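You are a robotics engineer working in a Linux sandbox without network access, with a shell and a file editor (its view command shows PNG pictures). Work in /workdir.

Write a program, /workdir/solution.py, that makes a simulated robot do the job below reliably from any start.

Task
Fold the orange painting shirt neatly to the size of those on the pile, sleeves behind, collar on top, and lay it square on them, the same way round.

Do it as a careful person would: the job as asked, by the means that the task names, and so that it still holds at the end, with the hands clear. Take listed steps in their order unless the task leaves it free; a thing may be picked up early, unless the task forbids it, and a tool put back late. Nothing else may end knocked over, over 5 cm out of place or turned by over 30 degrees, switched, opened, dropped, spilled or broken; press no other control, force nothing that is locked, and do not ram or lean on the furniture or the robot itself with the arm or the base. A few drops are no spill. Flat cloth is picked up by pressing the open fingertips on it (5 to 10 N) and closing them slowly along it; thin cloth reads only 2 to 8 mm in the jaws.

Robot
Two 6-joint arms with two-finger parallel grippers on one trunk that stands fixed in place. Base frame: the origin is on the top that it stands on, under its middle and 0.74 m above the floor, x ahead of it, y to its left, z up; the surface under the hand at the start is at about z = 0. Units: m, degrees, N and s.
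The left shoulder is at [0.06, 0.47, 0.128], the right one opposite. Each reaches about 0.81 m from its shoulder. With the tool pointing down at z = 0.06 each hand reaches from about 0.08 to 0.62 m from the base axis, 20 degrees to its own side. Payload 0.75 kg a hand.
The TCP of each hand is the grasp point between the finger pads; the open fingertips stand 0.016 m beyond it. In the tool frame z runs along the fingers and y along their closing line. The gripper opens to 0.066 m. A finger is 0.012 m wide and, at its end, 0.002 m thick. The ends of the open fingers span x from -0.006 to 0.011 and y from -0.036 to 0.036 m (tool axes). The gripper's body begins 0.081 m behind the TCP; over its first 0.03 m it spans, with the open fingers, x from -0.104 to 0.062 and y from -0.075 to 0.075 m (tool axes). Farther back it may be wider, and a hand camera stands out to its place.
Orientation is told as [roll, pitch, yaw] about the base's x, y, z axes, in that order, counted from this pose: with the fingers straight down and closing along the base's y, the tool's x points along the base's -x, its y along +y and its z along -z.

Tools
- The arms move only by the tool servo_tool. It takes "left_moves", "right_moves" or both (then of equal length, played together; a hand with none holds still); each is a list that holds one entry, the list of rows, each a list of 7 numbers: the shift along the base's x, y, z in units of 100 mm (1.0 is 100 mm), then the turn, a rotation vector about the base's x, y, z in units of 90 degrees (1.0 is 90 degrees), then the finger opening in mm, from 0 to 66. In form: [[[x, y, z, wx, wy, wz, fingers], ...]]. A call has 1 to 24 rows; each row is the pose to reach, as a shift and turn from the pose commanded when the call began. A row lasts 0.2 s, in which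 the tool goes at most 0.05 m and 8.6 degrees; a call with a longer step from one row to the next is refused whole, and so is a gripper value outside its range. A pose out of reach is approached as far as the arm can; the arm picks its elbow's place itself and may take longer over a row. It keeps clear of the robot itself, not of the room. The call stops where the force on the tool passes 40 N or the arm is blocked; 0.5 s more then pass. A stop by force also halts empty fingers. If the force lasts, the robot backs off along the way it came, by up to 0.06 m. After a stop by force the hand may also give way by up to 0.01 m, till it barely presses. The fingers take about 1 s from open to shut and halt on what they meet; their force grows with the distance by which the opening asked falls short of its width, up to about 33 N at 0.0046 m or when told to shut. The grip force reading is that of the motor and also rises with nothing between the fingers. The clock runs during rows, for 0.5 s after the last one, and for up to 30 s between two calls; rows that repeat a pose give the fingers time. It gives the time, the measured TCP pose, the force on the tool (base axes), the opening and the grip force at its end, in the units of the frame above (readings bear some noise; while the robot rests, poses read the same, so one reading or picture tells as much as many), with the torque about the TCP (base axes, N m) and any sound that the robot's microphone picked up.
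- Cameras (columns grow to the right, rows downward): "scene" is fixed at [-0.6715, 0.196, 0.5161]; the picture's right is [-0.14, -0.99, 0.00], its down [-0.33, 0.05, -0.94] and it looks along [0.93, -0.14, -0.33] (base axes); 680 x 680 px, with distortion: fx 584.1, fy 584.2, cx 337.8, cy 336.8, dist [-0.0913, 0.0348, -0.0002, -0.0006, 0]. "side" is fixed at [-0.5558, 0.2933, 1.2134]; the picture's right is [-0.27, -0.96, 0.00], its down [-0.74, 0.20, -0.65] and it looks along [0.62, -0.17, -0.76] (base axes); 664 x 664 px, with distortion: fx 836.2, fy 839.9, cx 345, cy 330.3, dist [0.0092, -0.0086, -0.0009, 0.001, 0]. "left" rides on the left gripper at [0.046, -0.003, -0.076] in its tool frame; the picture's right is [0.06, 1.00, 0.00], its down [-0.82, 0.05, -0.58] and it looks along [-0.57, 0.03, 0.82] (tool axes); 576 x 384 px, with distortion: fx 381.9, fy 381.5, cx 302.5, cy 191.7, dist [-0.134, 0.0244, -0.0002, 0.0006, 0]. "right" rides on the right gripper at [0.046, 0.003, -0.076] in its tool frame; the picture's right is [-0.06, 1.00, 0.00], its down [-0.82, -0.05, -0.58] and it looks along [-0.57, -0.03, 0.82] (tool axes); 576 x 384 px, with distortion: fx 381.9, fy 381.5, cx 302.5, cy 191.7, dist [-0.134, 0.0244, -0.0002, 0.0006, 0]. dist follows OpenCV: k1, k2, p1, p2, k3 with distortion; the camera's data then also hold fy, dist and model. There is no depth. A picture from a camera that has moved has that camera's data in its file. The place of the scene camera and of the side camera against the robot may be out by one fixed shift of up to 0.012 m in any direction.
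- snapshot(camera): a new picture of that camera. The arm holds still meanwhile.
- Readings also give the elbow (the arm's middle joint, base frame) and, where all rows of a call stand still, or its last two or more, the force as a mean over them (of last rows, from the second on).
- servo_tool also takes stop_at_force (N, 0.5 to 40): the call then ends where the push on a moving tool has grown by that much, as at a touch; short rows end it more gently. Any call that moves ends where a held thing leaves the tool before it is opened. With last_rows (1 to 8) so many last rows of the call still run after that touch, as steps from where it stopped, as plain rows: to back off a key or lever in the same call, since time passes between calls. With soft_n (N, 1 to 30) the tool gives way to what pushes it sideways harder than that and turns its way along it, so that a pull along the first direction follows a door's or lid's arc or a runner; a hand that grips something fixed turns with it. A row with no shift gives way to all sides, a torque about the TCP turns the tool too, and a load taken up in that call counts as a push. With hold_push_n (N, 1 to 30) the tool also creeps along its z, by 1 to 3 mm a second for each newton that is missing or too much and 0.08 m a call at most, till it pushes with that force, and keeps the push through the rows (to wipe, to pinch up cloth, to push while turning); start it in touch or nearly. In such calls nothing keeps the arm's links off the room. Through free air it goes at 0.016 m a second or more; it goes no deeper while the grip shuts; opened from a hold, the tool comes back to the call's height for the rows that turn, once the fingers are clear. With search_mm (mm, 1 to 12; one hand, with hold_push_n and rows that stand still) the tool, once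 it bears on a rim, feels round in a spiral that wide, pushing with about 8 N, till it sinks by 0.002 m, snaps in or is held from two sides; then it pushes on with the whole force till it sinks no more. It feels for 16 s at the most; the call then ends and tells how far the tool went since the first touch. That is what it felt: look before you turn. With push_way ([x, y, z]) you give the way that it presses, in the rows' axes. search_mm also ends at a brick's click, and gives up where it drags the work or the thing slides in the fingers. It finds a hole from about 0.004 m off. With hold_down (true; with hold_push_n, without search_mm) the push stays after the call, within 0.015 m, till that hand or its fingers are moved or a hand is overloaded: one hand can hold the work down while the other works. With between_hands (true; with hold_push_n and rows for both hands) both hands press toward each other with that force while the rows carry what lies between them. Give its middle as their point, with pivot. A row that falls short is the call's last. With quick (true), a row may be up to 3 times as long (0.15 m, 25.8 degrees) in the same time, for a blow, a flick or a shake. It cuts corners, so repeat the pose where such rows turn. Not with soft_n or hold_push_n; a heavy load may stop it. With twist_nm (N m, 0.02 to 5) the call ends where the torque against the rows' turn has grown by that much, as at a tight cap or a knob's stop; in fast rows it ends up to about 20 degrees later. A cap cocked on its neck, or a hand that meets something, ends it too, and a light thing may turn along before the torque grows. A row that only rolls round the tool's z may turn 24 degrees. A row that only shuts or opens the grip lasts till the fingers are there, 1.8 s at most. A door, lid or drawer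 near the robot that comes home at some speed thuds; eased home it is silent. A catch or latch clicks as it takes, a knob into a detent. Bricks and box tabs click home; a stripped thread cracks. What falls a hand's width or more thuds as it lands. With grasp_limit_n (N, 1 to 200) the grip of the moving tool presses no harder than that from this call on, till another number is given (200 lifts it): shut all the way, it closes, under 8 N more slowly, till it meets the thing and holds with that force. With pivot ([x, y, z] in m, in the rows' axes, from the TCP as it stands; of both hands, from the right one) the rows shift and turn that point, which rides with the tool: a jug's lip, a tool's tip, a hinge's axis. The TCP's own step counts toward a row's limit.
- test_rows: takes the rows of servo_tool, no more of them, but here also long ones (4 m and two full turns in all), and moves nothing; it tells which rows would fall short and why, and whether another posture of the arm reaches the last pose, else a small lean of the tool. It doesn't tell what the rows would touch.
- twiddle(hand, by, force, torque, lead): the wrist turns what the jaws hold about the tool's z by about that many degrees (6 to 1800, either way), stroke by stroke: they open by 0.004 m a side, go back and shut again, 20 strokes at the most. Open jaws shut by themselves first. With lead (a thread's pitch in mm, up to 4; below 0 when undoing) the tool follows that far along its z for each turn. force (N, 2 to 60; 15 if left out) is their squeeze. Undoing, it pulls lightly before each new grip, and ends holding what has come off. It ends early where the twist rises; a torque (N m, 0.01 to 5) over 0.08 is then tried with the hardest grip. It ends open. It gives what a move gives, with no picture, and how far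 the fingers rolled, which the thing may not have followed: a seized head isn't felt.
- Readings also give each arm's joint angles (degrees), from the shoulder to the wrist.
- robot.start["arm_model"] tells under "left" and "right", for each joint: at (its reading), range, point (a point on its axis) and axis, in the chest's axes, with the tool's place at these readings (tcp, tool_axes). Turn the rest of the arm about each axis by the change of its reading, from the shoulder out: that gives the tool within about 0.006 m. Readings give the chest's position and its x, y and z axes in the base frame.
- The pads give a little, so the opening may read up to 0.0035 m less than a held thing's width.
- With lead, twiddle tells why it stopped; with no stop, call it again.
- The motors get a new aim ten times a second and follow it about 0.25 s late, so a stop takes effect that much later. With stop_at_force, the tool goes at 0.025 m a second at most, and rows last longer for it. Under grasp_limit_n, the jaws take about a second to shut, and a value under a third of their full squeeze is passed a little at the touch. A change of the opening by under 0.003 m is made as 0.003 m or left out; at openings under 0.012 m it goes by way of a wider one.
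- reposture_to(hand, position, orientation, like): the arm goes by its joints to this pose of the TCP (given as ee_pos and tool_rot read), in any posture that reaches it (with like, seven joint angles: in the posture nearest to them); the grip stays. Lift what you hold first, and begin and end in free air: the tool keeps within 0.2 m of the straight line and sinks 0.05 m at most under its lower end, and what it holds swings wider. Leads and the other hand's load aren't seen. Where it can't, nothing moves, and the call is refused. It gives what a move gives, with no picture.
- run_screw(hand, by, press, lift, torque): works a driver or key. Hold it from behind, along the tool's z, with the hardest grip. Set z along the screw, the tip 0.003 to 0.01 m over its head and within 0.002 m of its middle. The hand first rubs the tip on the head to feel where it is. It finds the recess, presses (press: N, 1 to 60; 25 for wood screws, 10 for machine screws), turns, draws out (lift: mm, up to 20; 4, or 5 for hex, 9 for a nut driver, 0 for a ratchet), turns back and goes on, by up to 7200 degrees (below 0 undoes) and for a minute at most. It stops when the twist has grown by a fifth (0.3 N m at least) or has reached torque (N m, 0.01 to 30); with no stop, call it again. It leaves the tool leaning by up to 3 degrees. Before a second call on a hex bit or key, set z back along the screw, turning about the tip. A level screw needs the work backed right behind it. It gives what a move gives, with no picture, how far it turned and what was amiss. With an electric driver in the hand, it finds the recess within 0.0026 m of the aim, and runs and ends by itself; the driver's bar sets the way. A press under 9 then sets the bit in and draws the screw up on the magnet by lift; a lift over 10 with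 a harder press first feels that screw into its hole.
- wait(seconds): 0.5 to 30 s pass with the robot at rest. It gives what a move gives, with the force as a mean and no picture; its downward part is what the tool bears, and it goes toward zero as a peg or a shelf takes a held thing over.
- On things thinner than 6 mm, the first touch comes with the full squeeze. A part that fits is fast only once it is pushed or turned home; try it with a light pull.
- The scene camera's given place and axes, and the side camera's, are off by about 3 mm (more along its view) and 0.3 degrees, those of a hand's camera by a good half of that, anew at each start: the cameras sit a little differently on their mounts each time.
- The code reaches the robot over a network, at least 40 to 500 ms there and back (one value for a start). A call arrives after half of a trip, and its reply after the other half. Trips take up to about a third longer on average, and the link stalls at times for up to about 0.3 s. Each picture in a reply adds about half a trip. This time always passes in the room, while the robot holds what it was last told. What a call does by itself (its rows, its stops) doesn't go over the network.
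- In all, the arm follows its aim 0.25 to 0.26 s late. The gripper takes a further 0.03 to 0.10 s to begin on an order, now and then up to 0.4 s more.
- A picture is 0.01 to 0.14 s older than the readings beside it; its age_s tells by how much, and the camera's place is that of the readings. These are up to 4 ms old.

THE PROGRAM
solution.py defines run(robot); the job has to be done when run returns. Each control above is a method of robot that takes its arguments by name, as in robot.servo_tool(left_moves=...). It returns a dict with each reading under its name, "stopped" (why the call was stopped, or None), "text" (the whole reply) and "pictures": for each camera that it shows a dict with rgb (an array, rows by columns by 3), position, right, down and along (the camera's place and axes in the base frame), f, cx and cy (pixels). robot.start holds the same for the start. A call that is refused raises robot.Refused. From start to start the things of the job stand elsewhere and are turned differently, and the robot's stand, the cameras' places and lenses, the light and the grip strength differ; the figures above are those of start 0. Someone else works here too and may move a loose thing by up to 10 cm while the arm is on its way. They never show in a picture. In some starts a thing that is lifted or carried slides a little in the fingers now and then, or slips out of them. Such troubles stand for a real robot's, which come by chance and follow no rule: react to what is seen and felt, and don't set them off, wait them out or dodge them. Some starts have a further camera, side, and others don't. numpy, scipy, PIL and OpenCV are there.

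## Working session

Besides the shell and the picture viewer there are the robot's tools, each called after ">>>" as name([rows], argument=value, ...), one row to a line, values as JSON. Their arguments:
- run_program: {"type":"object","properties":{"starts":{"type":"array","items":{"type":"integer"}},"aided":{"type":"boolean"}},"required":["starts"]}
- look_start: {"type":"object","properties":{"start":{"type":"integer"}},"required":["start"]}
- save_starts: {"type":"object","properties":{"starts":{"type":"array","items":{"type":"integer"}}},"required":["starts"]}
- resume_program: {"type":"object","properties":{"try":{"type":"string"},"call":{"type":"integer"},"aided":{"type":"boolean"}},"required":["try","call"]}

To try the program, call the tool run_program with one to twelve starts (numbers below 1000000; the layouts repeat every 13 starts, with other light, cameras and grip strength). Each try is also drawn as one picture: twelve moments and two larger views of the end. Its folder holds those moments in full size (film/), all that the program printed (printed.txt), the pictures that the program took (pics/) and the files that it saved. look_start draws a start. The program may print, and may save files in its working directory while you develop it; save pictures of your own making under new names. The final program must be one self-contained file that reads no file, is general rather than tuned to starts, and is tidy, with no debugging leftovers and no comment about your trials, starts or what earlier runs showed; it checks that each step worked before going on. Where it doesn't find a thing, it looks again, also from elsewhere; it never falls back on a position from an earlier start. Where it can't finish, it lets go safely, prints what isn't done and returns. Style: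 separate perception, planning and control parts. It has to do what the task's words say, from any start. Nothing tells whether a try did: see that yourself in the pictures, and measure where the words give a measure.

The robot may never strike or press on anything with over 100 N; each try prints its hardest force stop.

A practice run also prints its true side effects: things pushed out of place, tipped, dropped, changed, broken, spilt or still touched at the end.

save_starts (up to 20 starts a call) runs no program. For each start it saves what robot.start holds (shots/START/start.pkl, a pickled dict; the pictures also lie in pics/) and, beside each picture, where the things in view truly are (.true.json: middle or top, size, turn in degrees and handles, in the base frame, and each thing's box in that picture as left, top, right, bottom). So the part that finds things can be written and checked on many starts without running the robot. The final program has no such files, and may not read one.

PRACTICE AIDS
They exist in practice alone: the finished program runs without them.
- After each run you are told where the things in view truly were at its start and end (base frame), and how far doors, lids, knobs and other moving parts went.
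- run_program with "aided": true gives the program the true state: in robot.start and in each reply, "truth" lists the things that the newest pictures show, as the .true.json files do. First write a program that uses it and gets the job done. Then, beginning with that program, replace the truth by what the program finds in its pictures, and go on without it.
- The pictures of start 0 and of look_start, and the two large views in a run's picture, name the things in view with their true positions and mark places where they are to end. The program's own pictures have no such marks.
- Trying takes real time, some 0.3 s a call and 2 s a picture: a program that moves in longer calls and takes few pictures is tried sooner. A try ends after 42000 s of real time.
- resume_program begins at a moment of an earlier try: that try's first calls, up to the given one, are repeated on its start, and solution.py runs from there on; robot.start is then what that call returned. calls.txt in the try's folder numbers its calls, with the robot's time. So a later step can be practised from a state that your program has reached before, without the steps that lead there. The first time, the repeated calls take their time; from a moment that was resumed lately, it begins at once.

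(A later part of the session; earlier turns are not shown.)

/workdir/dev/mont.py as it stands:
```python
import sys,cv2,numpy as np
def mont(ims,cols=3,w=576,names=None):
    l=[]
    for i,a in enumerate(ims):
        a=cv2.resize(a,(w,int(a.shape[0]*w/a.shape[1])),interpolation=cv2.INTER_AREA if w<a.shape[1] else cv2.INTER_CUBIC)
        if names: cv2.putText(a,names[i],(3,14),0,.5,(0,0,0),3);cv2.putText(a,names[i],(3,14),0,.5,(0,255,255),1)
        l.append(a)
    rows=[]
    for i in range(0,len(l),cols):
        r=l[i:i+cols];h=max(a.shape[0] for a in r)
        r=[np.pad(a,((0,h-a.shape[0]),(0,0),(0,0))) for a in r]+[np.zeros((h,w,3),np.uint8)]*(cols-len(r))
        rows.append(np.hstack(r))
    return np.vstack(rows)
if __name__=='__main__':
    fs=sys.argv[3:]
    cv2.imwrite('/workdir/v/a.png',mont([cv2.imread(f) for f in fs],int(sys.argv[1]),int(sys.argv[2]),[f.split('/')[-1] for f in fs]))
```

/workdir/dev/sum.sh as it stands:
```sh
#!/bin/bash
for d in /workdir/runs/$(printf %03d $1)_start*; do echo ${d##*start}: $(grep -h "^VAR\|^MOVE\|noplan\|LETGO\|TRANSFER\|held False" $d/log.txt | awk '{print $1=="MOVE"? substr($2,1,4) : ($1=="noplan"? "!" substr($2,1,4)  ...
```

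>>> run_program(starts=[26,27,28,29,30,31,32,33,35,36,37,38], aided=true)

```text
start 26: the program ran to its end; ended at 782 s after 310 calls; force stops 0; side effects: none; picture: runs/017_start26/film.png
truly, at the start (base frame, m): orange painting shirt middle [0.197, 0.194, 0.028], its own corners (two of the hem, then the upper outer ends) [[0.133, 0.184, 0.002], [0.195, 0.116, 0.002], [0.234, 0.104, 0.001], [0.123, 0.25, 0.001]], the middle of its top edge [0.297, 0.217, 0.002], 20% lying open; folded orange shirt middle [0.241, -0.158, 0.031], turned -83.0 degrees; folded orange shirt middle [0.253, -0.148, 0.01], turned -86.0 degrees
truly, at the end (base frame, m): orange painting shirt middle [0.268, 0.202, 0.016], its own corners (two of the hem, then the upper outer ends) [[0.314, 0.226, 0.01], [0.303, 0.093, 0.012], [0.334, 0.405, 0.001], [0.175, 0.001, 0.006]], the middle of its top edge [0.237, 0.172, 0.001], 33% lying open; folded orange shirt middle [0.241, -0.158, 0.031], turned -83.0 degrees; folded orange shirt middle [0.253, -0.148, 0.01], turned -86.0 degrees
dev time limit

start 27: the program ran to its end; ended at 704 s after 285 calls; force stops 0; side effects: none; picture: runs/017_start27/film.png
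truly, at the start (base frame, m): orange painting shirt middle [0.127, 0.1, 0.028], its own corners (two of the hem, then the upper outer ends) [[0.069, 0.13, 0.002], [0.08, 0.039, 0.002], [0.105, 0.006, 0.001], [0.1, 0.189, 0.001]], the middle of its top edge [0.221, 0.06, 0.002], 21% lying open; folded orange shirt middle [0.136, -0.265, 0.031], turned -100.0 degrees; folded orange shirt middle [0.145, -0.267, 0.01], turned -103.0 degrees
truly, at the end (base frame, m): orange painting shirt middle [0.224, 0.127, 0.008], its own corners (two of the hem, then the upper outer ends) [[0.248, -0.093, 0.016], [0.176, -0.077, 0.022], [0.268, 0.239, 0.027], [0.196, 0.22, 0.017]], the middle of its top edge [0.236, 0.323, 0.002], 53% lying open; folded orange shirt middle [0.136, -0.265, 0.031], turned -100.0 degrees
dev time limit

start 28: the program ran to its end; ended at 465 s after 340 calls; force stops 0; side effects: painting shirt on the floor; picture: runs/017_start28/film.png
truly, at the start (base frame, m): orange painting shirt middle [0.191, -0.222, 0.028], its own corners (two of the hem, then the upper outer ends) [[0.256, -0.231, 0.002], [0.216, -0.148, 0.002], [0.182, -0.126, 0.001], [0.246, -0.297, 0.001]], the middle of its top edge [0.089, -0.215, 0.002], 21% lying open; orange paint pot middle [0.349, 0.74, 0.024], turned -90.0 degrees; folded orange shirt middle [0.21, 0.249, 0.031], turned 77.0 degrees; black paint pot middle [0.275, 0.74, 0.024], turned -90.0 degrees; folded orange shirt middle [0.2, 0.25, 0.01], turned 74.0 degrees; blue paint pot middle [0.201, 0.74, 0.024], turned -90.0 degrees; purple paint pot middle [0.386, 0.81, 0.024], turned -90.0 degrees; teal paint pot middle [0.312, 0.81, 0.024], turned -90.0 degrees; yellow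 paint pot middle [0.238, 0.81, 0.024], turned -90.0 degrees
truly, at the end (base frame, m): orange painting shirt middle [0.465, -0.268, -0.718], its own corners (two of the hem, then the upper outer ends) [[0.478, -0.181, -0.688], [0.481, -0.382, -0.706], [0.329, -0.242, -0.738], [0.476, -0.352, -0.735]], the middle of its top edge [0.549, -0.299, -0.737], 21% lying open; folded orange shirt middle [0.21, 0.249, 0.031], turned 77.0 degrees; folded orange shirt middle [0.2, 0.25, 0.01], turned 74.0 degrees
Not done: the shirt is not folded and on the pile, as the shirt was not found.

start 29: the program ran to its end; ended at 736 s after 321 calls; force stops 1, the hardest at 52 N; side effects: none; picture: runs/017_start29/film.png
truly, at the start (base frame, m): orange painting shirt middle [0.189, 0.07, 0.028], its own corners (two of the hem, then the upper outer ends) [[0.124, 0.071, 0.002], [0.173, -0.006, 0.002], [0.21, -0.025, 0.001], [0.126, 0.138, 0.001]], the middle of its top edge [0.291, 0.074, 0.002], 20% lying open; folded orange shirt middle [0.29, -0.299, 0.031], turned -64.0 degrees; folded orange shirt middle [0.297, -0.294, 0.01], turned -66.0 degrees; green paint pot middle [0.273, -0.84, 0.024], turned 90.0 degrees
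truly, at the end (base frame, m): orange painting shirt middle [0.426, 0.03, 0.007], its own corners (two of the hem, then the upper outer ends) [[0.336, 0.069, 0.008], [0.464, 0.265, 0.019], [0.22, 0.12, 0.002], [0.583, -0.201, 0.012]], the middle of its top edge [0.345, -0.107, 0.002], 67% lying open; folded orange shirt middle [0.29, -0.299, 0.031], turned -64.0 degrees; folded orange shirt middle [0.297, -0.294, 0.01], turned -66.0 degrees
dev time limit

start 30: the program ran to its end; ended at 719 s after 315 calls; force stops 0; side effects: none; picture: runs/017_start30/film.png
truly, at the start (base frame, m): orange painting shirt middle [0.222, 0.113, 0.028], its own corners (two of the hem, then the upper outer ends) [[0.169, 0.152, 0.002], [0.166, 0.06, 0.002], [0.186, 0.024, 0.001], [0.209, 0.206, 0.001]], the middle of its top edge [0.309, 0.06, 0.002], 20% lying open; folded orange shirt middle [0.28, -0.243, 0.031], turned -118.0 degrees; folded orange shirt middle [0.289, -0.24, 0.01], turned -120.0 degrees
truly, at the end (base frame, m): orange painting shirt middle [0.3, 0.163, 0.017], its own corners (two of the hem, then the upper outer ends) [[0.342, 0.353, 0.002], [0.273, 0.254, 0.009], [0.187, -0.041, 0.018], [0.345, 0.254, 0.005]], the middle of its top edge [0.201, 0.163, 0.002], 36% lying open; folded orange shirt middle [0.285, -0.246, 0.031], turned -115.0 degrees; folded orange shirt middle [0.293, -0.241, 0.01], turned -119.0 degrees
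dev time limit

start 31: the program ran to its end; ended at 718 s after 262 calls; force stops 0; side effects: none; picture: runs/017_start31/film.png
truly, at the start (base frame, m): orange painting shirt middle [0.203, -0.112, 0.028], its own corners (two of the hem, then the upper outer ends) [[0.266, -0.129, 0.002], [0.237, -0.042, 0.002], [0.206, -0.016, 0.001], [0.248, -0.194, 0.001]], the middle of its top edge [0.103, -0.092, 0.002], 20% lying open; folded orange shirt middle [0.15, 0.251, 0.031], turned 124.0 degrees; orange paint pot middle [0.299, 0.79, 0.024], turned -90.0 degrees; folded orange shirt middle [0.146, 0.245, 0.01], turned 122.0 degrees; black paint pot middle [0.225, 0.79, 0.024], turned -90.0 degrees
truly, at the end (base frame, m): orange painting shirt middle [0.162, -0.186, 0.005], its own corners (two of the hem, then the upper outer ends) [[0.093, 0.059, 0.015], [0.348, -0.014, 0.002], [0.369, -0.334, 0.003], [0.018, -0.286, 0.019]], the middle of its top edge [0.107, -0.367, 0.002], 87% lying open; folded orange shirt middle [0.15, 0.251, 0.031], turned 124.0 degrees; folded orange shirt middle [0.146, 0.245, 0.01], turned 122.0 degrees
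dev time limit

start 32: the program ran to its end; ended at 585 s after 340 calls; force stops 0; side effects: painting shirt on the floor; picture: runs/017_start32/film.png
truly, at the start (base frame, m): orange painting shirt middle [0.215, -0.26, 0.028], its own corners (two of the hem, then the upper outer ends) [[0.28, -0.268, 0.002], [0.238, -0.186, 0.002], [0.204, -0.165, 0.001], [0.272, -0.335, 0.001]], the middle of its top edge [0.113, -0.256, 0.002], 20% lying open; folded orange shirt middle [0.219, 0.263, 0.031], turned 93.0 degrees; orange paint pot middle [0.349, 0.74, 0.024], turned -90.0 degrees; folded orange shirt middle [0.208, 0.257, 0.01], turned 90.0 degrees; black paint pot middle [0.275, 0.74, 0.024], turned -90.0 degrees; blue paint pot middle [0.201, 0.74, 0.024], turned -90.0 degrees; purple paint pot middle [0.386, 0.81, 0.024], turned -90.0 degrees; teal paint pot middle [0.312, 0.81, 0.024], turned -90.0 degrees; yellow paint pot middle [0.238, 0.81, 0.024], turned -90.0 degrees; green paint pot middle [0.127, 0.74, 0.024], turned -90.0 degrees
truly, at the end (base frame, m): orange painting shirt middle [0.578, -0.196, -0.722], its own corners (two of the hem, then the upper outer ends) [[0.568, -0.071, -0.735], [0.513, -0.275, -0.715], [0.471, -0.238, -0.739], [0.693, -0.017, -0.73]], the middle of its top edge [0.629, -0.207, -0.738], 31% lying open; folded orange shirt middle [0.219, 0.263, 0.031], turned 93.0 degrees; folded orange shirt middle [0.208, 0.257, 0.01], turned 90.0 degrees
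Not done: the shirt is not folded and on the pile, as the shirt was not found.

start 33: the program ran to its end; ended at 600 s after 269 calls; force stops 0; side effects: none; picture: runs/017_start33/film.png
truly, at the start (base frame, m): orange painting shirt middle [0.145, 0.095, 0.028], its own corners (two of the hem, then the upper outer ends) [[0.087, 0.125, 0.002], [0.098, 0.034, 0.002], [0.122, 0.001, 0.001], [0.118, 0.184, 0.001]], the middle of its top edge [0.239, 0.055, 0.002], 21% lying open; folded orange shirt middle [0.192, -0.236, 0.031], turned -80.0 degrees; folded orange shirt middle [0.203, -0.224, 0.01], turned -83.0 degrees
truly, at the end (base frame, m): orange painting shirt middle [0.176, -0.241, 0.057], its own corners (two of the hem, then the upper outer ends) [[0.235, -0.17, 0.05], [0.255, -0.27, 0.047], [0.191, -0.223, 0.056], [0.177, -0.207, 0.047]], the middle of its top edge [0.292, -0.239, 0.043], 31% lying open; folded orange shirt middle [0.192, -0.236, 0.031], turned -80.0 degrees; folded orange shirt middle [0.203, -0.224, 0.01], turned -83.0 degrees
The shirt lies on the pile.

start 35: the program ran to its end; ended at 806 s after 373 calls; force stops 1, the hardest at 46 N; side effects: none; picture: runs/017_start35/film.png
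truly, at the start (base frame, m): orange painting shirt middle [0.199, 0.123, 0.028], its own corners (two of the hem, then the upper outer ends) [[0.135, 0.138, 0.002], [0.168, 0.052, 0.002], [0.199, 0.026, 0.001], [0.151, 0.203, 0.001]], the middle of its top edge [0.3, 0.106, 0.002], 21% lying open; folded orange shirt middle [0.279, -0.297, 0.031], turned -108.0 degrees; folded orange shirt middle [0.288, -0.296, 0.01], turned -110.0 degrees
truly, at the end (base frame, m): orange painting shirt middle [0.43, 0.002, 0.007], its own corners (two of the hem, then the upper outer ends) [[0.33, 0.036, 0.009], [0.497, 0.26, 0.018], [0.22, 0.088, 0.001], [0.586, -0.226, 0.012]], the middle of its top edge [0.346, -0.137, 0.002], 65% lying open; folded orange shirt middle [0.283, -0.299, 0.031], turned -107.0 degrees; folded orange shirt middle [0.292, -0.297, 0.01], turned -110.0 degrees
dev time limit

start 36: the program ran to its end; ended at 726 s after 321 calls; force stops 0; side effects: none; picture: runs/017_start36/film.png
truly, at the start (base frame, m): orange painting shirt middle [0.189, 0.184, 0.028], its own corners (two of the hem, then the upper outer ends) [[0.124, 0.181, 0.002], [0.179, 0.107, 0.002], [0.216, 0.091, 0.001], [0.121, 0.248, 0.001]], the middle of its top edge [0.291, 0.196, 0.002], 20% lying open; folded orange shirt middle [0.213, -0.253, 0.031], turned -62.0 degrees; folded orange shirt middle [0.22, -0.248, 0.01], turned -65.0 degrees; green paint pot middle [0.273, -0.74, 0.024], turned 90.0 degrees; blue paint pot middle [0.199, -0.74, 0.024], turned 90.0 degrees; pink paint pot middle [0.31, -0.81, 0.024], turned 90.0 degrees; red paint pot middle [0.236, -0.81, 0.024], turned 90.0 degrees; black paint pot middle [0.125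, -0.74, 0.024], turned 90.0 degrees; yellow paint pot middle [0.162, -0.81, 0.024], turned 90.0 degrees
truly, at the end (base frame, m): orange painting shirt middle [0.29, 0.165, 0.016], its own corners (two of the hem, then the upper outer ends) [[0.229, 0.26, 0.024], [0.284, 0.254, 0.001], [0.448, 0.334, 0.016], [0.192, -0.046, 0.009]], the middle of its top edge [0.27, 0.176, 0.054], 34% lying open; folded orange shirt middle [0.213, -0.253, 0.031], turned -62.0 degrees; folded orange shirt middle [0.22, -0.248, 0.01], turned -65.0 degrees
dev time limit

start 37: the program ran to its end; ended at 443 s after 340 calls; force stops 0; side effects: painting shirt on the floor; picture: runs/017_start37/film.png
truly, at the start (base frame, m): orange painting shirt middle [0.194, -0.232, 0.028], its own corners (two of the hem, then the upper outer ends) [[0.259, -0.242, 0.002], [0.22, -0.159, 0.002], [0.186, -0.136, 0.001], [0.248, -0.308, 0.001]], the middle of its top edge [0.093, -0.224, 0.002], 20% lying open; orange paint pot middle [0.349, 0.74, 0.024], turned -90.0 degrees; black paint pot middle [0.275, 0.74, 0.024], turned -90.0 degrees; blue paint pot middle [0.201, 0.74, 0.024], turned -90.0 degrees; purple paint pot middle [0.386, 0.81, 0.024], turned -90.0 degrees; teal paint pot middle [0.312, 0.81, 0.024], turned -90.0 degrees; folded orange shirt middle [0.154, 0.21, 0.031], turned 77.0 degrees; folded orange shirt middle [0.145, 0.211, 0.01], turned 74.0 degrees; yellow paint pot middle [0.238, 0.81, 0.024], turned -90.0 degrees
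truly, at the end (base frame, m): orange painting shirt middle [0.433, -0.016, -0.724], its own corners (two of the hem, then the upper outer ends) [[0.39, -0.062, -0.711], [0.557, -0.032, -0.722], [0.466, -0.216, -0.726], [0.331, 0.083, -0.739]], the middle of its top edge [0.407, -0.121, -0.734], 29% lying open; folded orange shirt middle [0.154, 0.21, 0.031], turned 77.0 degrees; folded orange shirt middle [0.145, 0.211, 0.01], turned 74.0 degrees
Not done: the shirt is not folded and on the pile, as the shirt was not found.

start 38: the program ran to its end; ended at 767 s after 345 calls; force stops 4, the hardest at 66 N; side effects: none; picture: runs/017_start38/film.png
truly, at the start (base frame, m): orange painting shirt middle [0.223, -0.184, 0.028], its own corners (two of the hem, then the upper outer ends) [[0.285, -0.204, 0.002], [0.26, -0.115, 0.002], [0.23, -0.087, 0.001], [0.264, -0.267, 0.001]], the middle of its top edge [0.124, -0.159, 0.002], 20% lying open; orange paint pot middle [0.299, 0.79, 0.024], turned -90.0 degrees
truly, at the end (base frame, m): orange painting shirt middle [0.258, -0.032, 0.008], its own corners (two of the hem, then the upper outer ends) [[0.217, -0.11, 0.008], [0.356, -0.236, 0.011], [0.07, -0.163, 0.001], [0.368, 0.217, 0.009]], the middle of its top edge [0.139, 0.086, 0.004], 69% lying open; folded orange shirt middle [0.075, 0.215, 0.031], turned 116.0 degrees; folded orange shirt middle [0.069, 0.211, 0.01], turned 113.0 degrees
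dev time limit
```

```bash
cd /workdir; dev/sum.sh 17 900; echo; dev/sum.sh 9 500
```

```text
26: draw draw stre [ a move was cut short (it fell short)] draw draw stre draw stre draw stre draw stre draw stre draw stre draw stre draw stre draw
27: draw draw stre draw stre spre spre side side towi !half half [ the shirt is not folded like the others] draw draw stre spre spre spre side side
28: draw draw stre [ the shirt was not found] [ the shirt was not found] [ the shirt was not found] [ the shirt was not found] [ the shirt was not found] [ the shirt was not found] [ the shirt was not found] [ the shirt was not found] [ the shirt was not found] [ the shirt was not found] [ the shirt was not found] [ the shirt was not found] [ the shirt was not found] [ the shirt was not found] [ the shirt was not found]
29: draw draw stre spre spre side side towi [ a move was cut short (stopped in row 6 (left hand): the force on the ] draw draw stre draw stre draw stre draw stre draw stre draw stre draw stre
30: draw draw stre spre spre side side towi half MISS half MISS half MISS [ the fingers got no hold on the cloth] draw draw stre draw stre draw stre draw stre draw stre draw
31: draw draw stre draw draw stre draw stre draw stre spre draw stre draw draw stre spre spre spre
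32: draw draw stre [ the shirt was not found] [ the shirt was not found] [ the shirt was not found] [ the shirt was not found] [ the shirt was not found] [ the shirt was not found] [ the shirt was not found] [ the shirt was not found] [ the shirt was not found] [ the shirt was not found] [ the shirt was not found] [ the shirt was not found] [ the shirt was not found] [ the shirt was not found] [ the shirt was not found]
33: draw draw stre draw stre spre side side towi half [ the shirt is not folded like the others] draw draw stre spre side side towi half carr
35: draw draw stre draw stre draw stre spre spre side side !towi towi [ a move was cut short (stopped in row 7 (left hand): the force on the ] draw draw stre draw stre draw stre draw stre draw stre
36: draw draw stre draw stre spre spre spre side side towi half carr [ the shirt came open on the pile] clea draw draw stre draw stre draw
37: draw draw stre [ the shirt was not found] [ the shirt was not found] [ the shirt was not found] [ the shirt was not found] [ the shirt was not found] [ the shirt was not found] [ the shirt was not found] [ the shirt was not found] [ the shirt was not found] [ the shirt was not found] [ the shirt was not found] [ the shirt was not found] [ the shirt was not found] [ the shirt was not found] [ the shirt was not found]
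38: draw draw stre spre side [ a side did not stay folded in] spre side side towi [ a move was cut short (stopped in row 5 (right hand): the force on the] [ a move was cut short (stopped in row 3 (right hand): the force on the] [ a move was cut short (stopped in row 3 (right hand): the force on the] [ a move was cut short (stopped in row 3 (right hand): the force on the] draw MISS draw MISS draw MISS draw draw stre draw stre draw stre draw stre draw stre

13: iron=0 rise=0.6 half=x38 tr=('foldx','fold') draw draw stre draw draw stre draw stre spre spre spre spre
14: iron=0.03 rise=1 half=a36 tr=('fold2','side') draw draw stre draw stre spre draw draw stre spre spre side side
15: iron=0.03 rise=1 half=a36 tr=('collar2','fold') draw draw stre [ a move was cut short (it fell short)] draw draw stre draw stre spre spre spre spre
16: iron=0.03 rise=0.6 half=a36 tr=('fold','foldx') draw draw stre spre spre spre side side half
18: iron=0 rise=1 half=x40 tr=('fold','side') draw draw stre spre spre spre spre spre [ the cloth slipped out of the fingers] draw draw stre
19: iron=0.03 rise=0.6 half=a60 tr=('side','fold') draw draw stre spre spre side side half MISS
20: iron=0 rise=1 half=x40 tr=('fold2','side') draw draw stre spre spre side side half
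21: iron=0.03 rise=1 half=x38 tr=('fold','foldx') draw draw stre spre side side half
22: iron=0 rise=0.6 half=x40 tr=('side','fold') draw draw stre draw draw stre draw stre spre side side half
23: iron=0 rise=1 half=a60 tr=('collar2','fold') draw draw stre draw draw stre spre spre side side half [TRANSFER collar2] tran [TRANSFER fold]
24: iron=0 rise=0.6 half=x38 tr=('fold','side') draw draw stre [ a move was cut short (it fell short)] draw draw stre draw stre spre [ a move was cut short (it fell short)] spre spre side
25: iron=0.03 rise=0.6 half=a60 tr=('foldx','fold') draw draw stre draw draw [ a move was cut short (it fell short)] draw draw stre [ a move was cut short (it fell short)] draw draw stre draw draw stre
```

```bash
cd /workdir && cat dev/seq.py dev/ld.py; dev/py dev/seq.py 17 8 240 28 32 37 33
```

```text
import sys,glob,cv2,numpy as np
sys.path.insert(0,'/workdir/dev')
from mont import mont
run=int(sys.argv[1]); cols=int(sys.argv[2]); w=int(sys.argv[3]); out=[]
for k in sys.argv[4:]:
    fs=sorted(glob.glob(f'/workdir/runs/{run:03d}_start{k}/m*.jpg'))
    if fs: out.append(mont([cv2.imread(f) for f in fs],cols,w,[k+':'+f.split('/')[-1][1:-4] for f in fs]))
cv2.imwrite('/workdir/v/a.png',np.vstack(out))
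import sys,glob,pickle,os
sys.path.insert(0,'/workdir/dev')
from lib import *
from mont import mont
def ldv(f):
    d=pickle.load(open(f,'rb')); v=View.__new__(View); v.__dict__.update(d); v.rgb=cv2.imdecode(d['rgb'],1); return v
def vw(run,k,n): return ldv(glob.glob(f'/workdir/runs/{run:03d}_start{k}/d/v{n:03d}_*.pkl')[0])
def patch(v,c,ang,w,h,z=.004,s=.001):
    """picture up = heading ang"""
    i,j=np.indices((int(h/s),int(w/s))); u=heading(ang)
    P=np.asarray(c)[:2]+((h/2-i*s)[...,None])*u+((w/2-j*s)[...,None])*across(u)
    return v.sample(at_height(P,z))[...,::-1].copy()
def grid(a,step=50):
    a=a.copy(); a[::step,::3]=(0,255,255); a[::3,::step]=(0,255,255); return a
def sight_of(run,k,n):
    nos,h,b=pickle.load(open(f'/workdir/runs/{run:03d}_start{k}/d/look{n:03d}.pkl','rb'))
    s=Sight(unpack_bench(b),h)
    for i in nos: s.add(vw(run,k,i))
    return s
def looks(run):
    import re
    return sorted((int(re.search(r'start(\d+)',f).group(1)),int(re.search(r'look(\d+)',f).group(1))) for f in glob.glob(f'/workdir/runs/{run:03d}_start*/d/look*.pkl'))
def cached(run):
    """(k,n,sight,truth) for all looks"""
    import zlib
    out=[]; os.makedirs('/tmp/c',exist_ok=True)
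    for k,n in looks(run):
        f=f'/tmp/c/{run}_{k}_{n}.z'
        if not os.path.exists(f):
            s=sight_of(run,k,n); t=next((t for t in s.views[-1].truth or [] if 'painting' in t['name']),None)
            open(f,'wb').write(zlib.compress(pickle.dumps((s.rgb,s.quality.astype(np.float16),s.height,pack_bench(s.bench),t)),1))
        rgb,q,h,b,t=pickle.loads(zlib.decompress(open(f,'rb').read()))
        s=Sight(unpack_bench(b),h); s.rgb=rgb; s.quality=q.astype(float); s.trace_cloth()
        yield k,n,s,t
```

View /workdir/v/a.png

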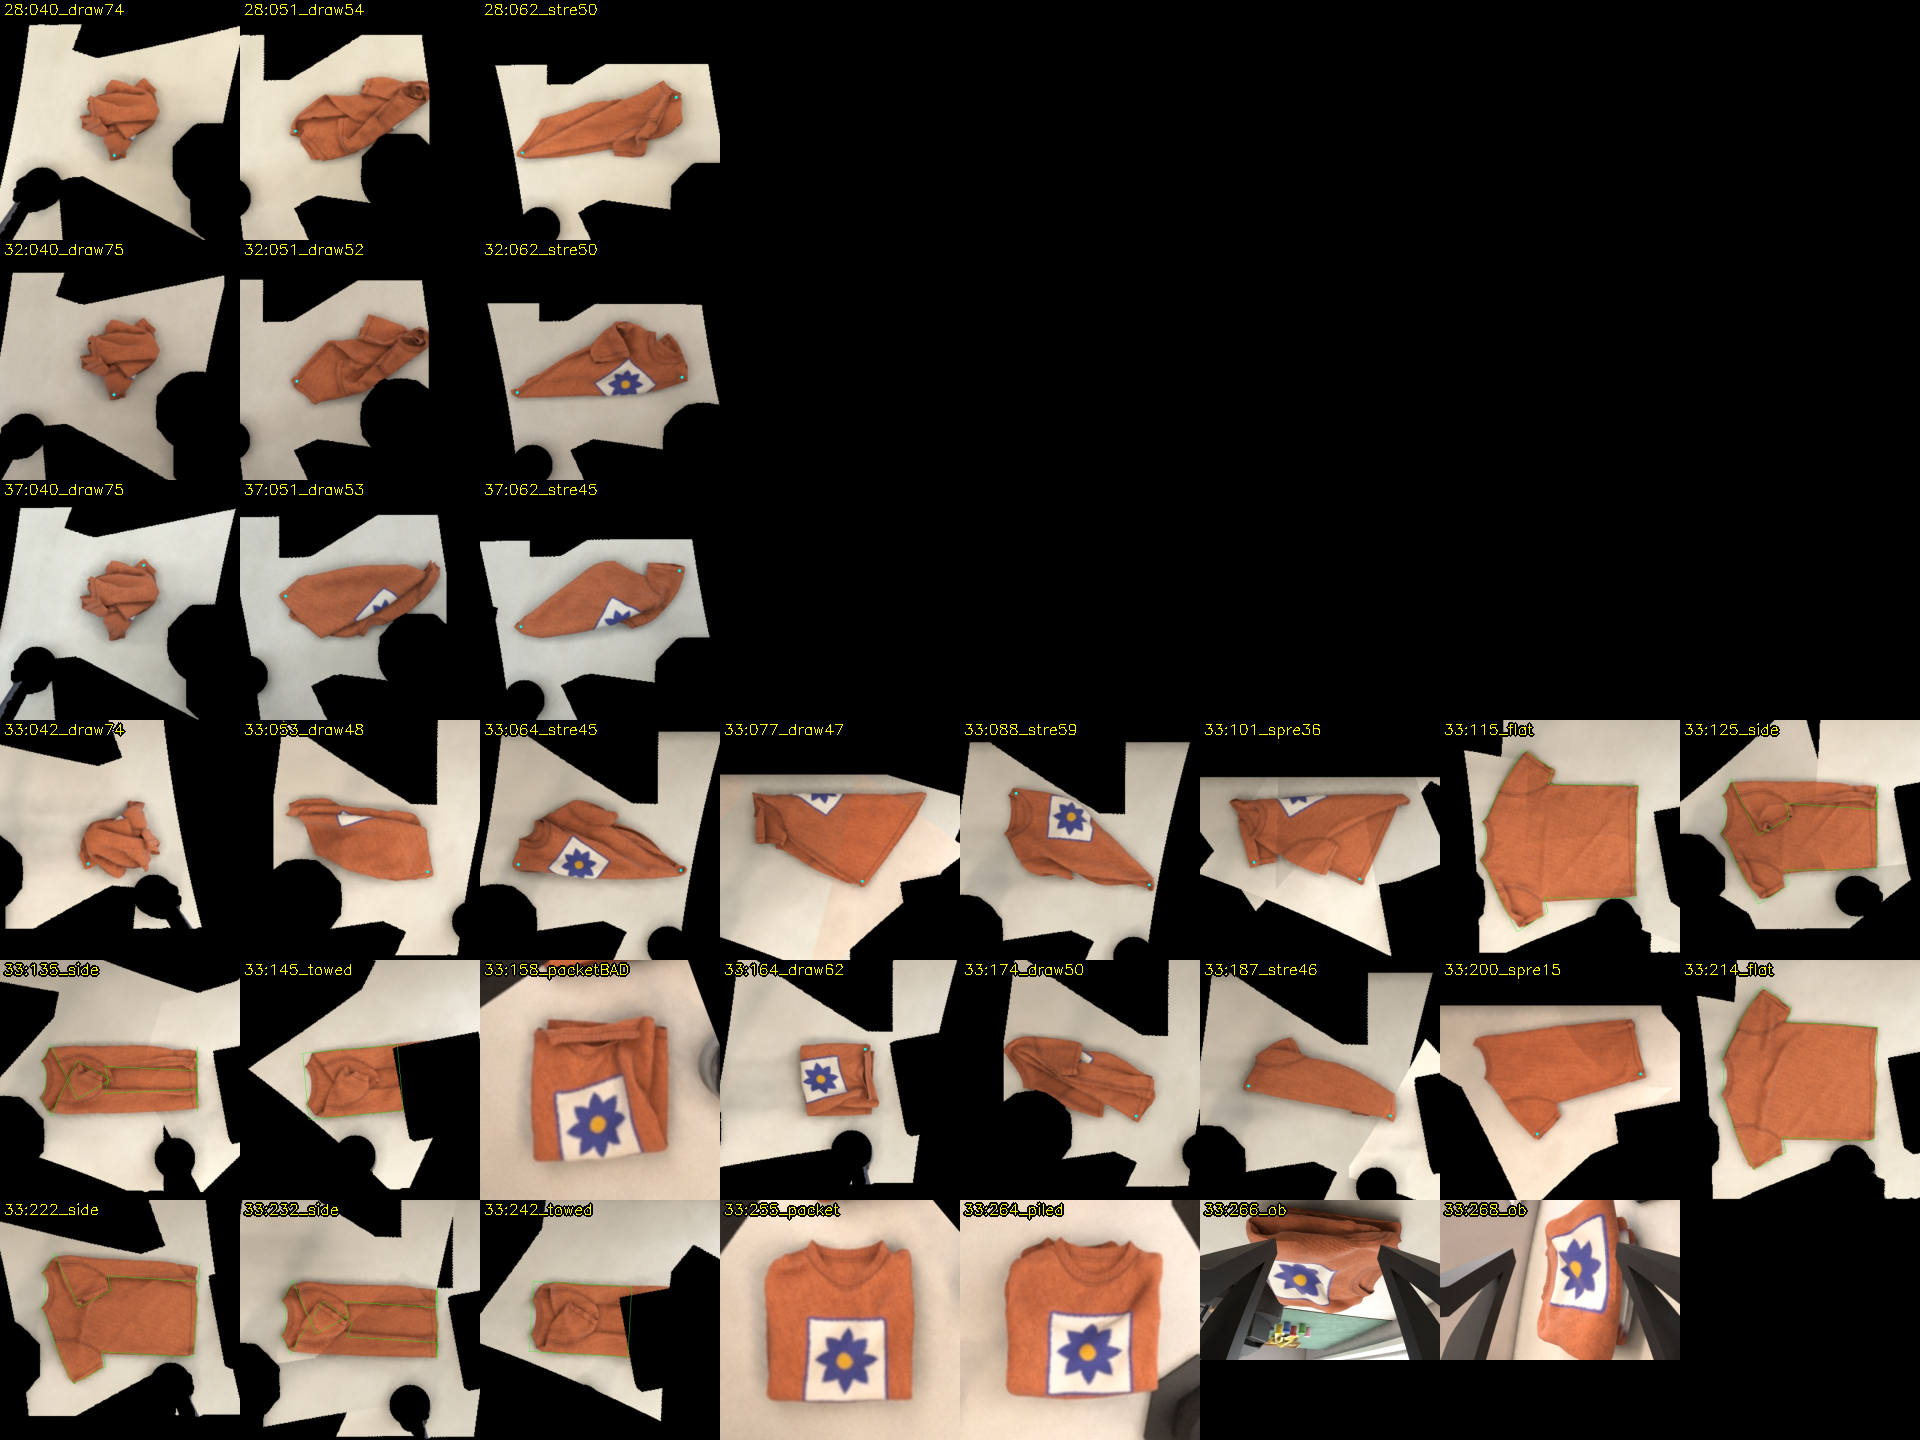

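```bash
cd /workdir && for k in 28 32 37 31 38 26; do grep -h "BENCH" runs/017_start$k/log.txt | cut -c1-120; grep -h "MOVE stre" runs/017_start$k/log.txt | head -3; done; grep -A12 "MOVE stre" runs/017_start28/log.txt | cut -c1-220; dev/py dev/seq.py 17 10 200 26 31 29
```

```text
BENCH -0.238 0.45299999999999996 (np.float64(-0.238), np.float64(0.703)) right [0.2157 0.2501] 167.9046586966447 0.03689
MOVE stretching 0.08 33 from [[0.358, -0.375, 0.0], [0.205, 0.049, 0.0]] to [[0.638, -0.364, 0.012], [0.402, 0.044, 0.012]] (7,)
BENCH -0.242 0.45299999999999996 (np.float64(-0.242), np.float64(0.703)) right [0.227  0.2576] -177.12357901688438 0.035
MOVE stretching 0.14 33 from [[0.242, -0.412, 0.0], [0.2, 0.041, 0.0]] to [[0.639, -0.366, 0.012], [0.401, 0.046, 0.012]] (7,)
BENCH -0.246 0.4479999999999999 (np.float64(-0.446), np.float64(0.698)) right [0.1551 0.2053] 167.50273555796008 0.03651
MOVE stretching 0.06 33 from [[0.357, -0.426, 0.0], [0.203, 0.009, 0.0]] to [[0.62, -0.228, 0.012], [0.38, 0.188, 0.012]] (7,)
BENCH -0.258 0.402 (np.float64(-0.458), np.float64(0.652)) right [0.1536 0.2552] -145.14862776702472 0.03644775053273402
MOVE stretching 0.04 35 from [[0.348, -0.431, 0.0], [0.183, -0.014, 0.0]] to [[0.431, -0.252, 0.012], [0.369, 0.212, 0.012]] (7,)
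MOVE stretching 0.04 35 from [[0.319, -0.449, 0.0], [0.175, -0.015, 0.0]] to [[0.431, -0.257, 0.012], [0.369, 0.217, 0.012]] (7,)
MOVE stretching 0.04 34 from [[0.297, -0.469, 0.0], [0.169, -0.025, 0.0]] to [[0.431, -0.278, 0.012], [0.369, 0.198, 0.012]] (7,)
BENCH -0.258 0.4 (np.float64(-0.458), np.float64(0.65)) right [0.104 0.221] -149.75381761681464 0.034307549995204245 0.0
MOVE stretching 0.04 35 from [[0.331, -0.431, 0.0], [0.178, -0.02, 0.0]] to [[0.41, -0.248, 0.012], [0.35, 0.208, 0.012]] (7,)
MOVE stretching 0.04 36 from [[0.381, -0.415, 0.0], [0.175, -0.014, 0.0]] to [[0.431, -0.253, 0.012], [0.369, 0.213, 0.012]] (7,)
MOVE stretching 0.04 36 from [[0.382, -0.427, 0.0], [0.171, -0.01, 0.0]] to [[0.431, -0.258, 0.012], [0.369, 0.218, 0.012]] (7,)
BENCH -0.051000000000000004 0.642 (np.float64(-0.251), np.float64(0.642)) left [ 0.2365 -0.1541] 7.423623630077904 0.036
MOVE stretching 0.62 33 from [[0.208, 0.465, 0.0], [0.181, 0.027, 0.0]] to [[0.588, 0.412, 0.012], [0.412, -0.012, 0.012]] (7,)
MOVE stretching 0.17 33 from [[0.405, 0.437, 0.0], [0.179, 0.019, 0.0]] to [[0.592, 0.442, 0.012], [0.408, -0.002, 0.012]] (7,)
MOVE stretching 0.17 33 from [[0.278, 0.457, 0.0], [0.179, 0.021, 0.0]] to [[0.589, 0.436, 0.012], [0.411, 0.004, 0.012]] (7,)
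MOVE stretching 0.08 33 from [[0.358, -0.375, 0.0], [0.205, 0.049, 0.0]] to [[0.638, -0.364, 0.012], [0.402, 0.044, 0.012]] (7,)
#63 t=117.8 r=1516 l n=11q tip [0.205 0.049 0.075] err [-1.5  0.6  0.4] q [71 21 88  0 71  1] F [-1.2, 3.9, -0.6] w 32.0 0.1  
#63 t=117.8 r=1516 r n=11q tip [ 0.358 -0.375  0.075] err [0.5 1.4 0.5] q [ 17  -2 120   0  62  87] F [0.7, 1.2, 2.1] w 32.0 0.0  
#66 t=120.4 r=1530 r n=2 tip [ 0.358 -0.375  0.004] err [-0.4  0.6  1. ] q [ 17   6 126   0  48  87] F [0.6, 0.5, 2.0] w 32.0 0.0  
#66 t=120.4 r=1530 l n=2 tip [0.205 0.049 0.004] err [-0.1 -0.1  2.7] q [71 27 93  0 60  1] F [0.1, -0.2, 1.4] w 32.0 0.1  
#67 t=127.6 PINCH r [ 0.3575 -0.3741  0.0014] aim [ 0.3577 -0.3746  0.004 ] F [0.7, 0.2, 7.5] w 4.1 7.6 
#67 t=127.6 PINCH l [0.2063 0.0466 0.0033] aim [0.2046 0.0485 0.004 ] F [0.9, -2.8, 8.0] w 3.4 5.6 
#68 t=131.8 r=1870 r n=18 tip [ 0.34  -0.536  0.28 ] err [-1.6  0.6  2.5] q [-13 -12  90   0 102  47] F [0.0, 0.3, 1.3] w 3.7 6.0  
#68 t=131.8 r=1870 l n=18 tip [ 0.105 -0.128  0.28 ] err [1.8 0.3 8.6] q [86 28 42  0 75 26] F [-0.4, -0.5, -0.1] w 3.4 5.1  
#69 t=136.2 r=1969 r n=18 tip [ 0.655 -0.354  0.087] err [-0.7 -1.3 -4.1] q [ 21  37  67 -37  58  90] F [3.1, 0.8, -0.9] w 25.8 0.1  
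#69 t=136.2 r=1969 l n=18 tip [0.42  0.054 0.087] err [ 2.6  1.7 -5.8] q [ 49  44  45   0  90 -11] F [-0.2, -0.3, -2.1] w 26.2 0.1  
held True
#70 t=138.8 r=1993 l n=9q tip [0.267 0.21  0.455] err [-0.6  0.4 -0.8] q [  73   -1   48  -38  116 -133] F [0.6, -3.2, 4.2] w 66.0 0.0  
```

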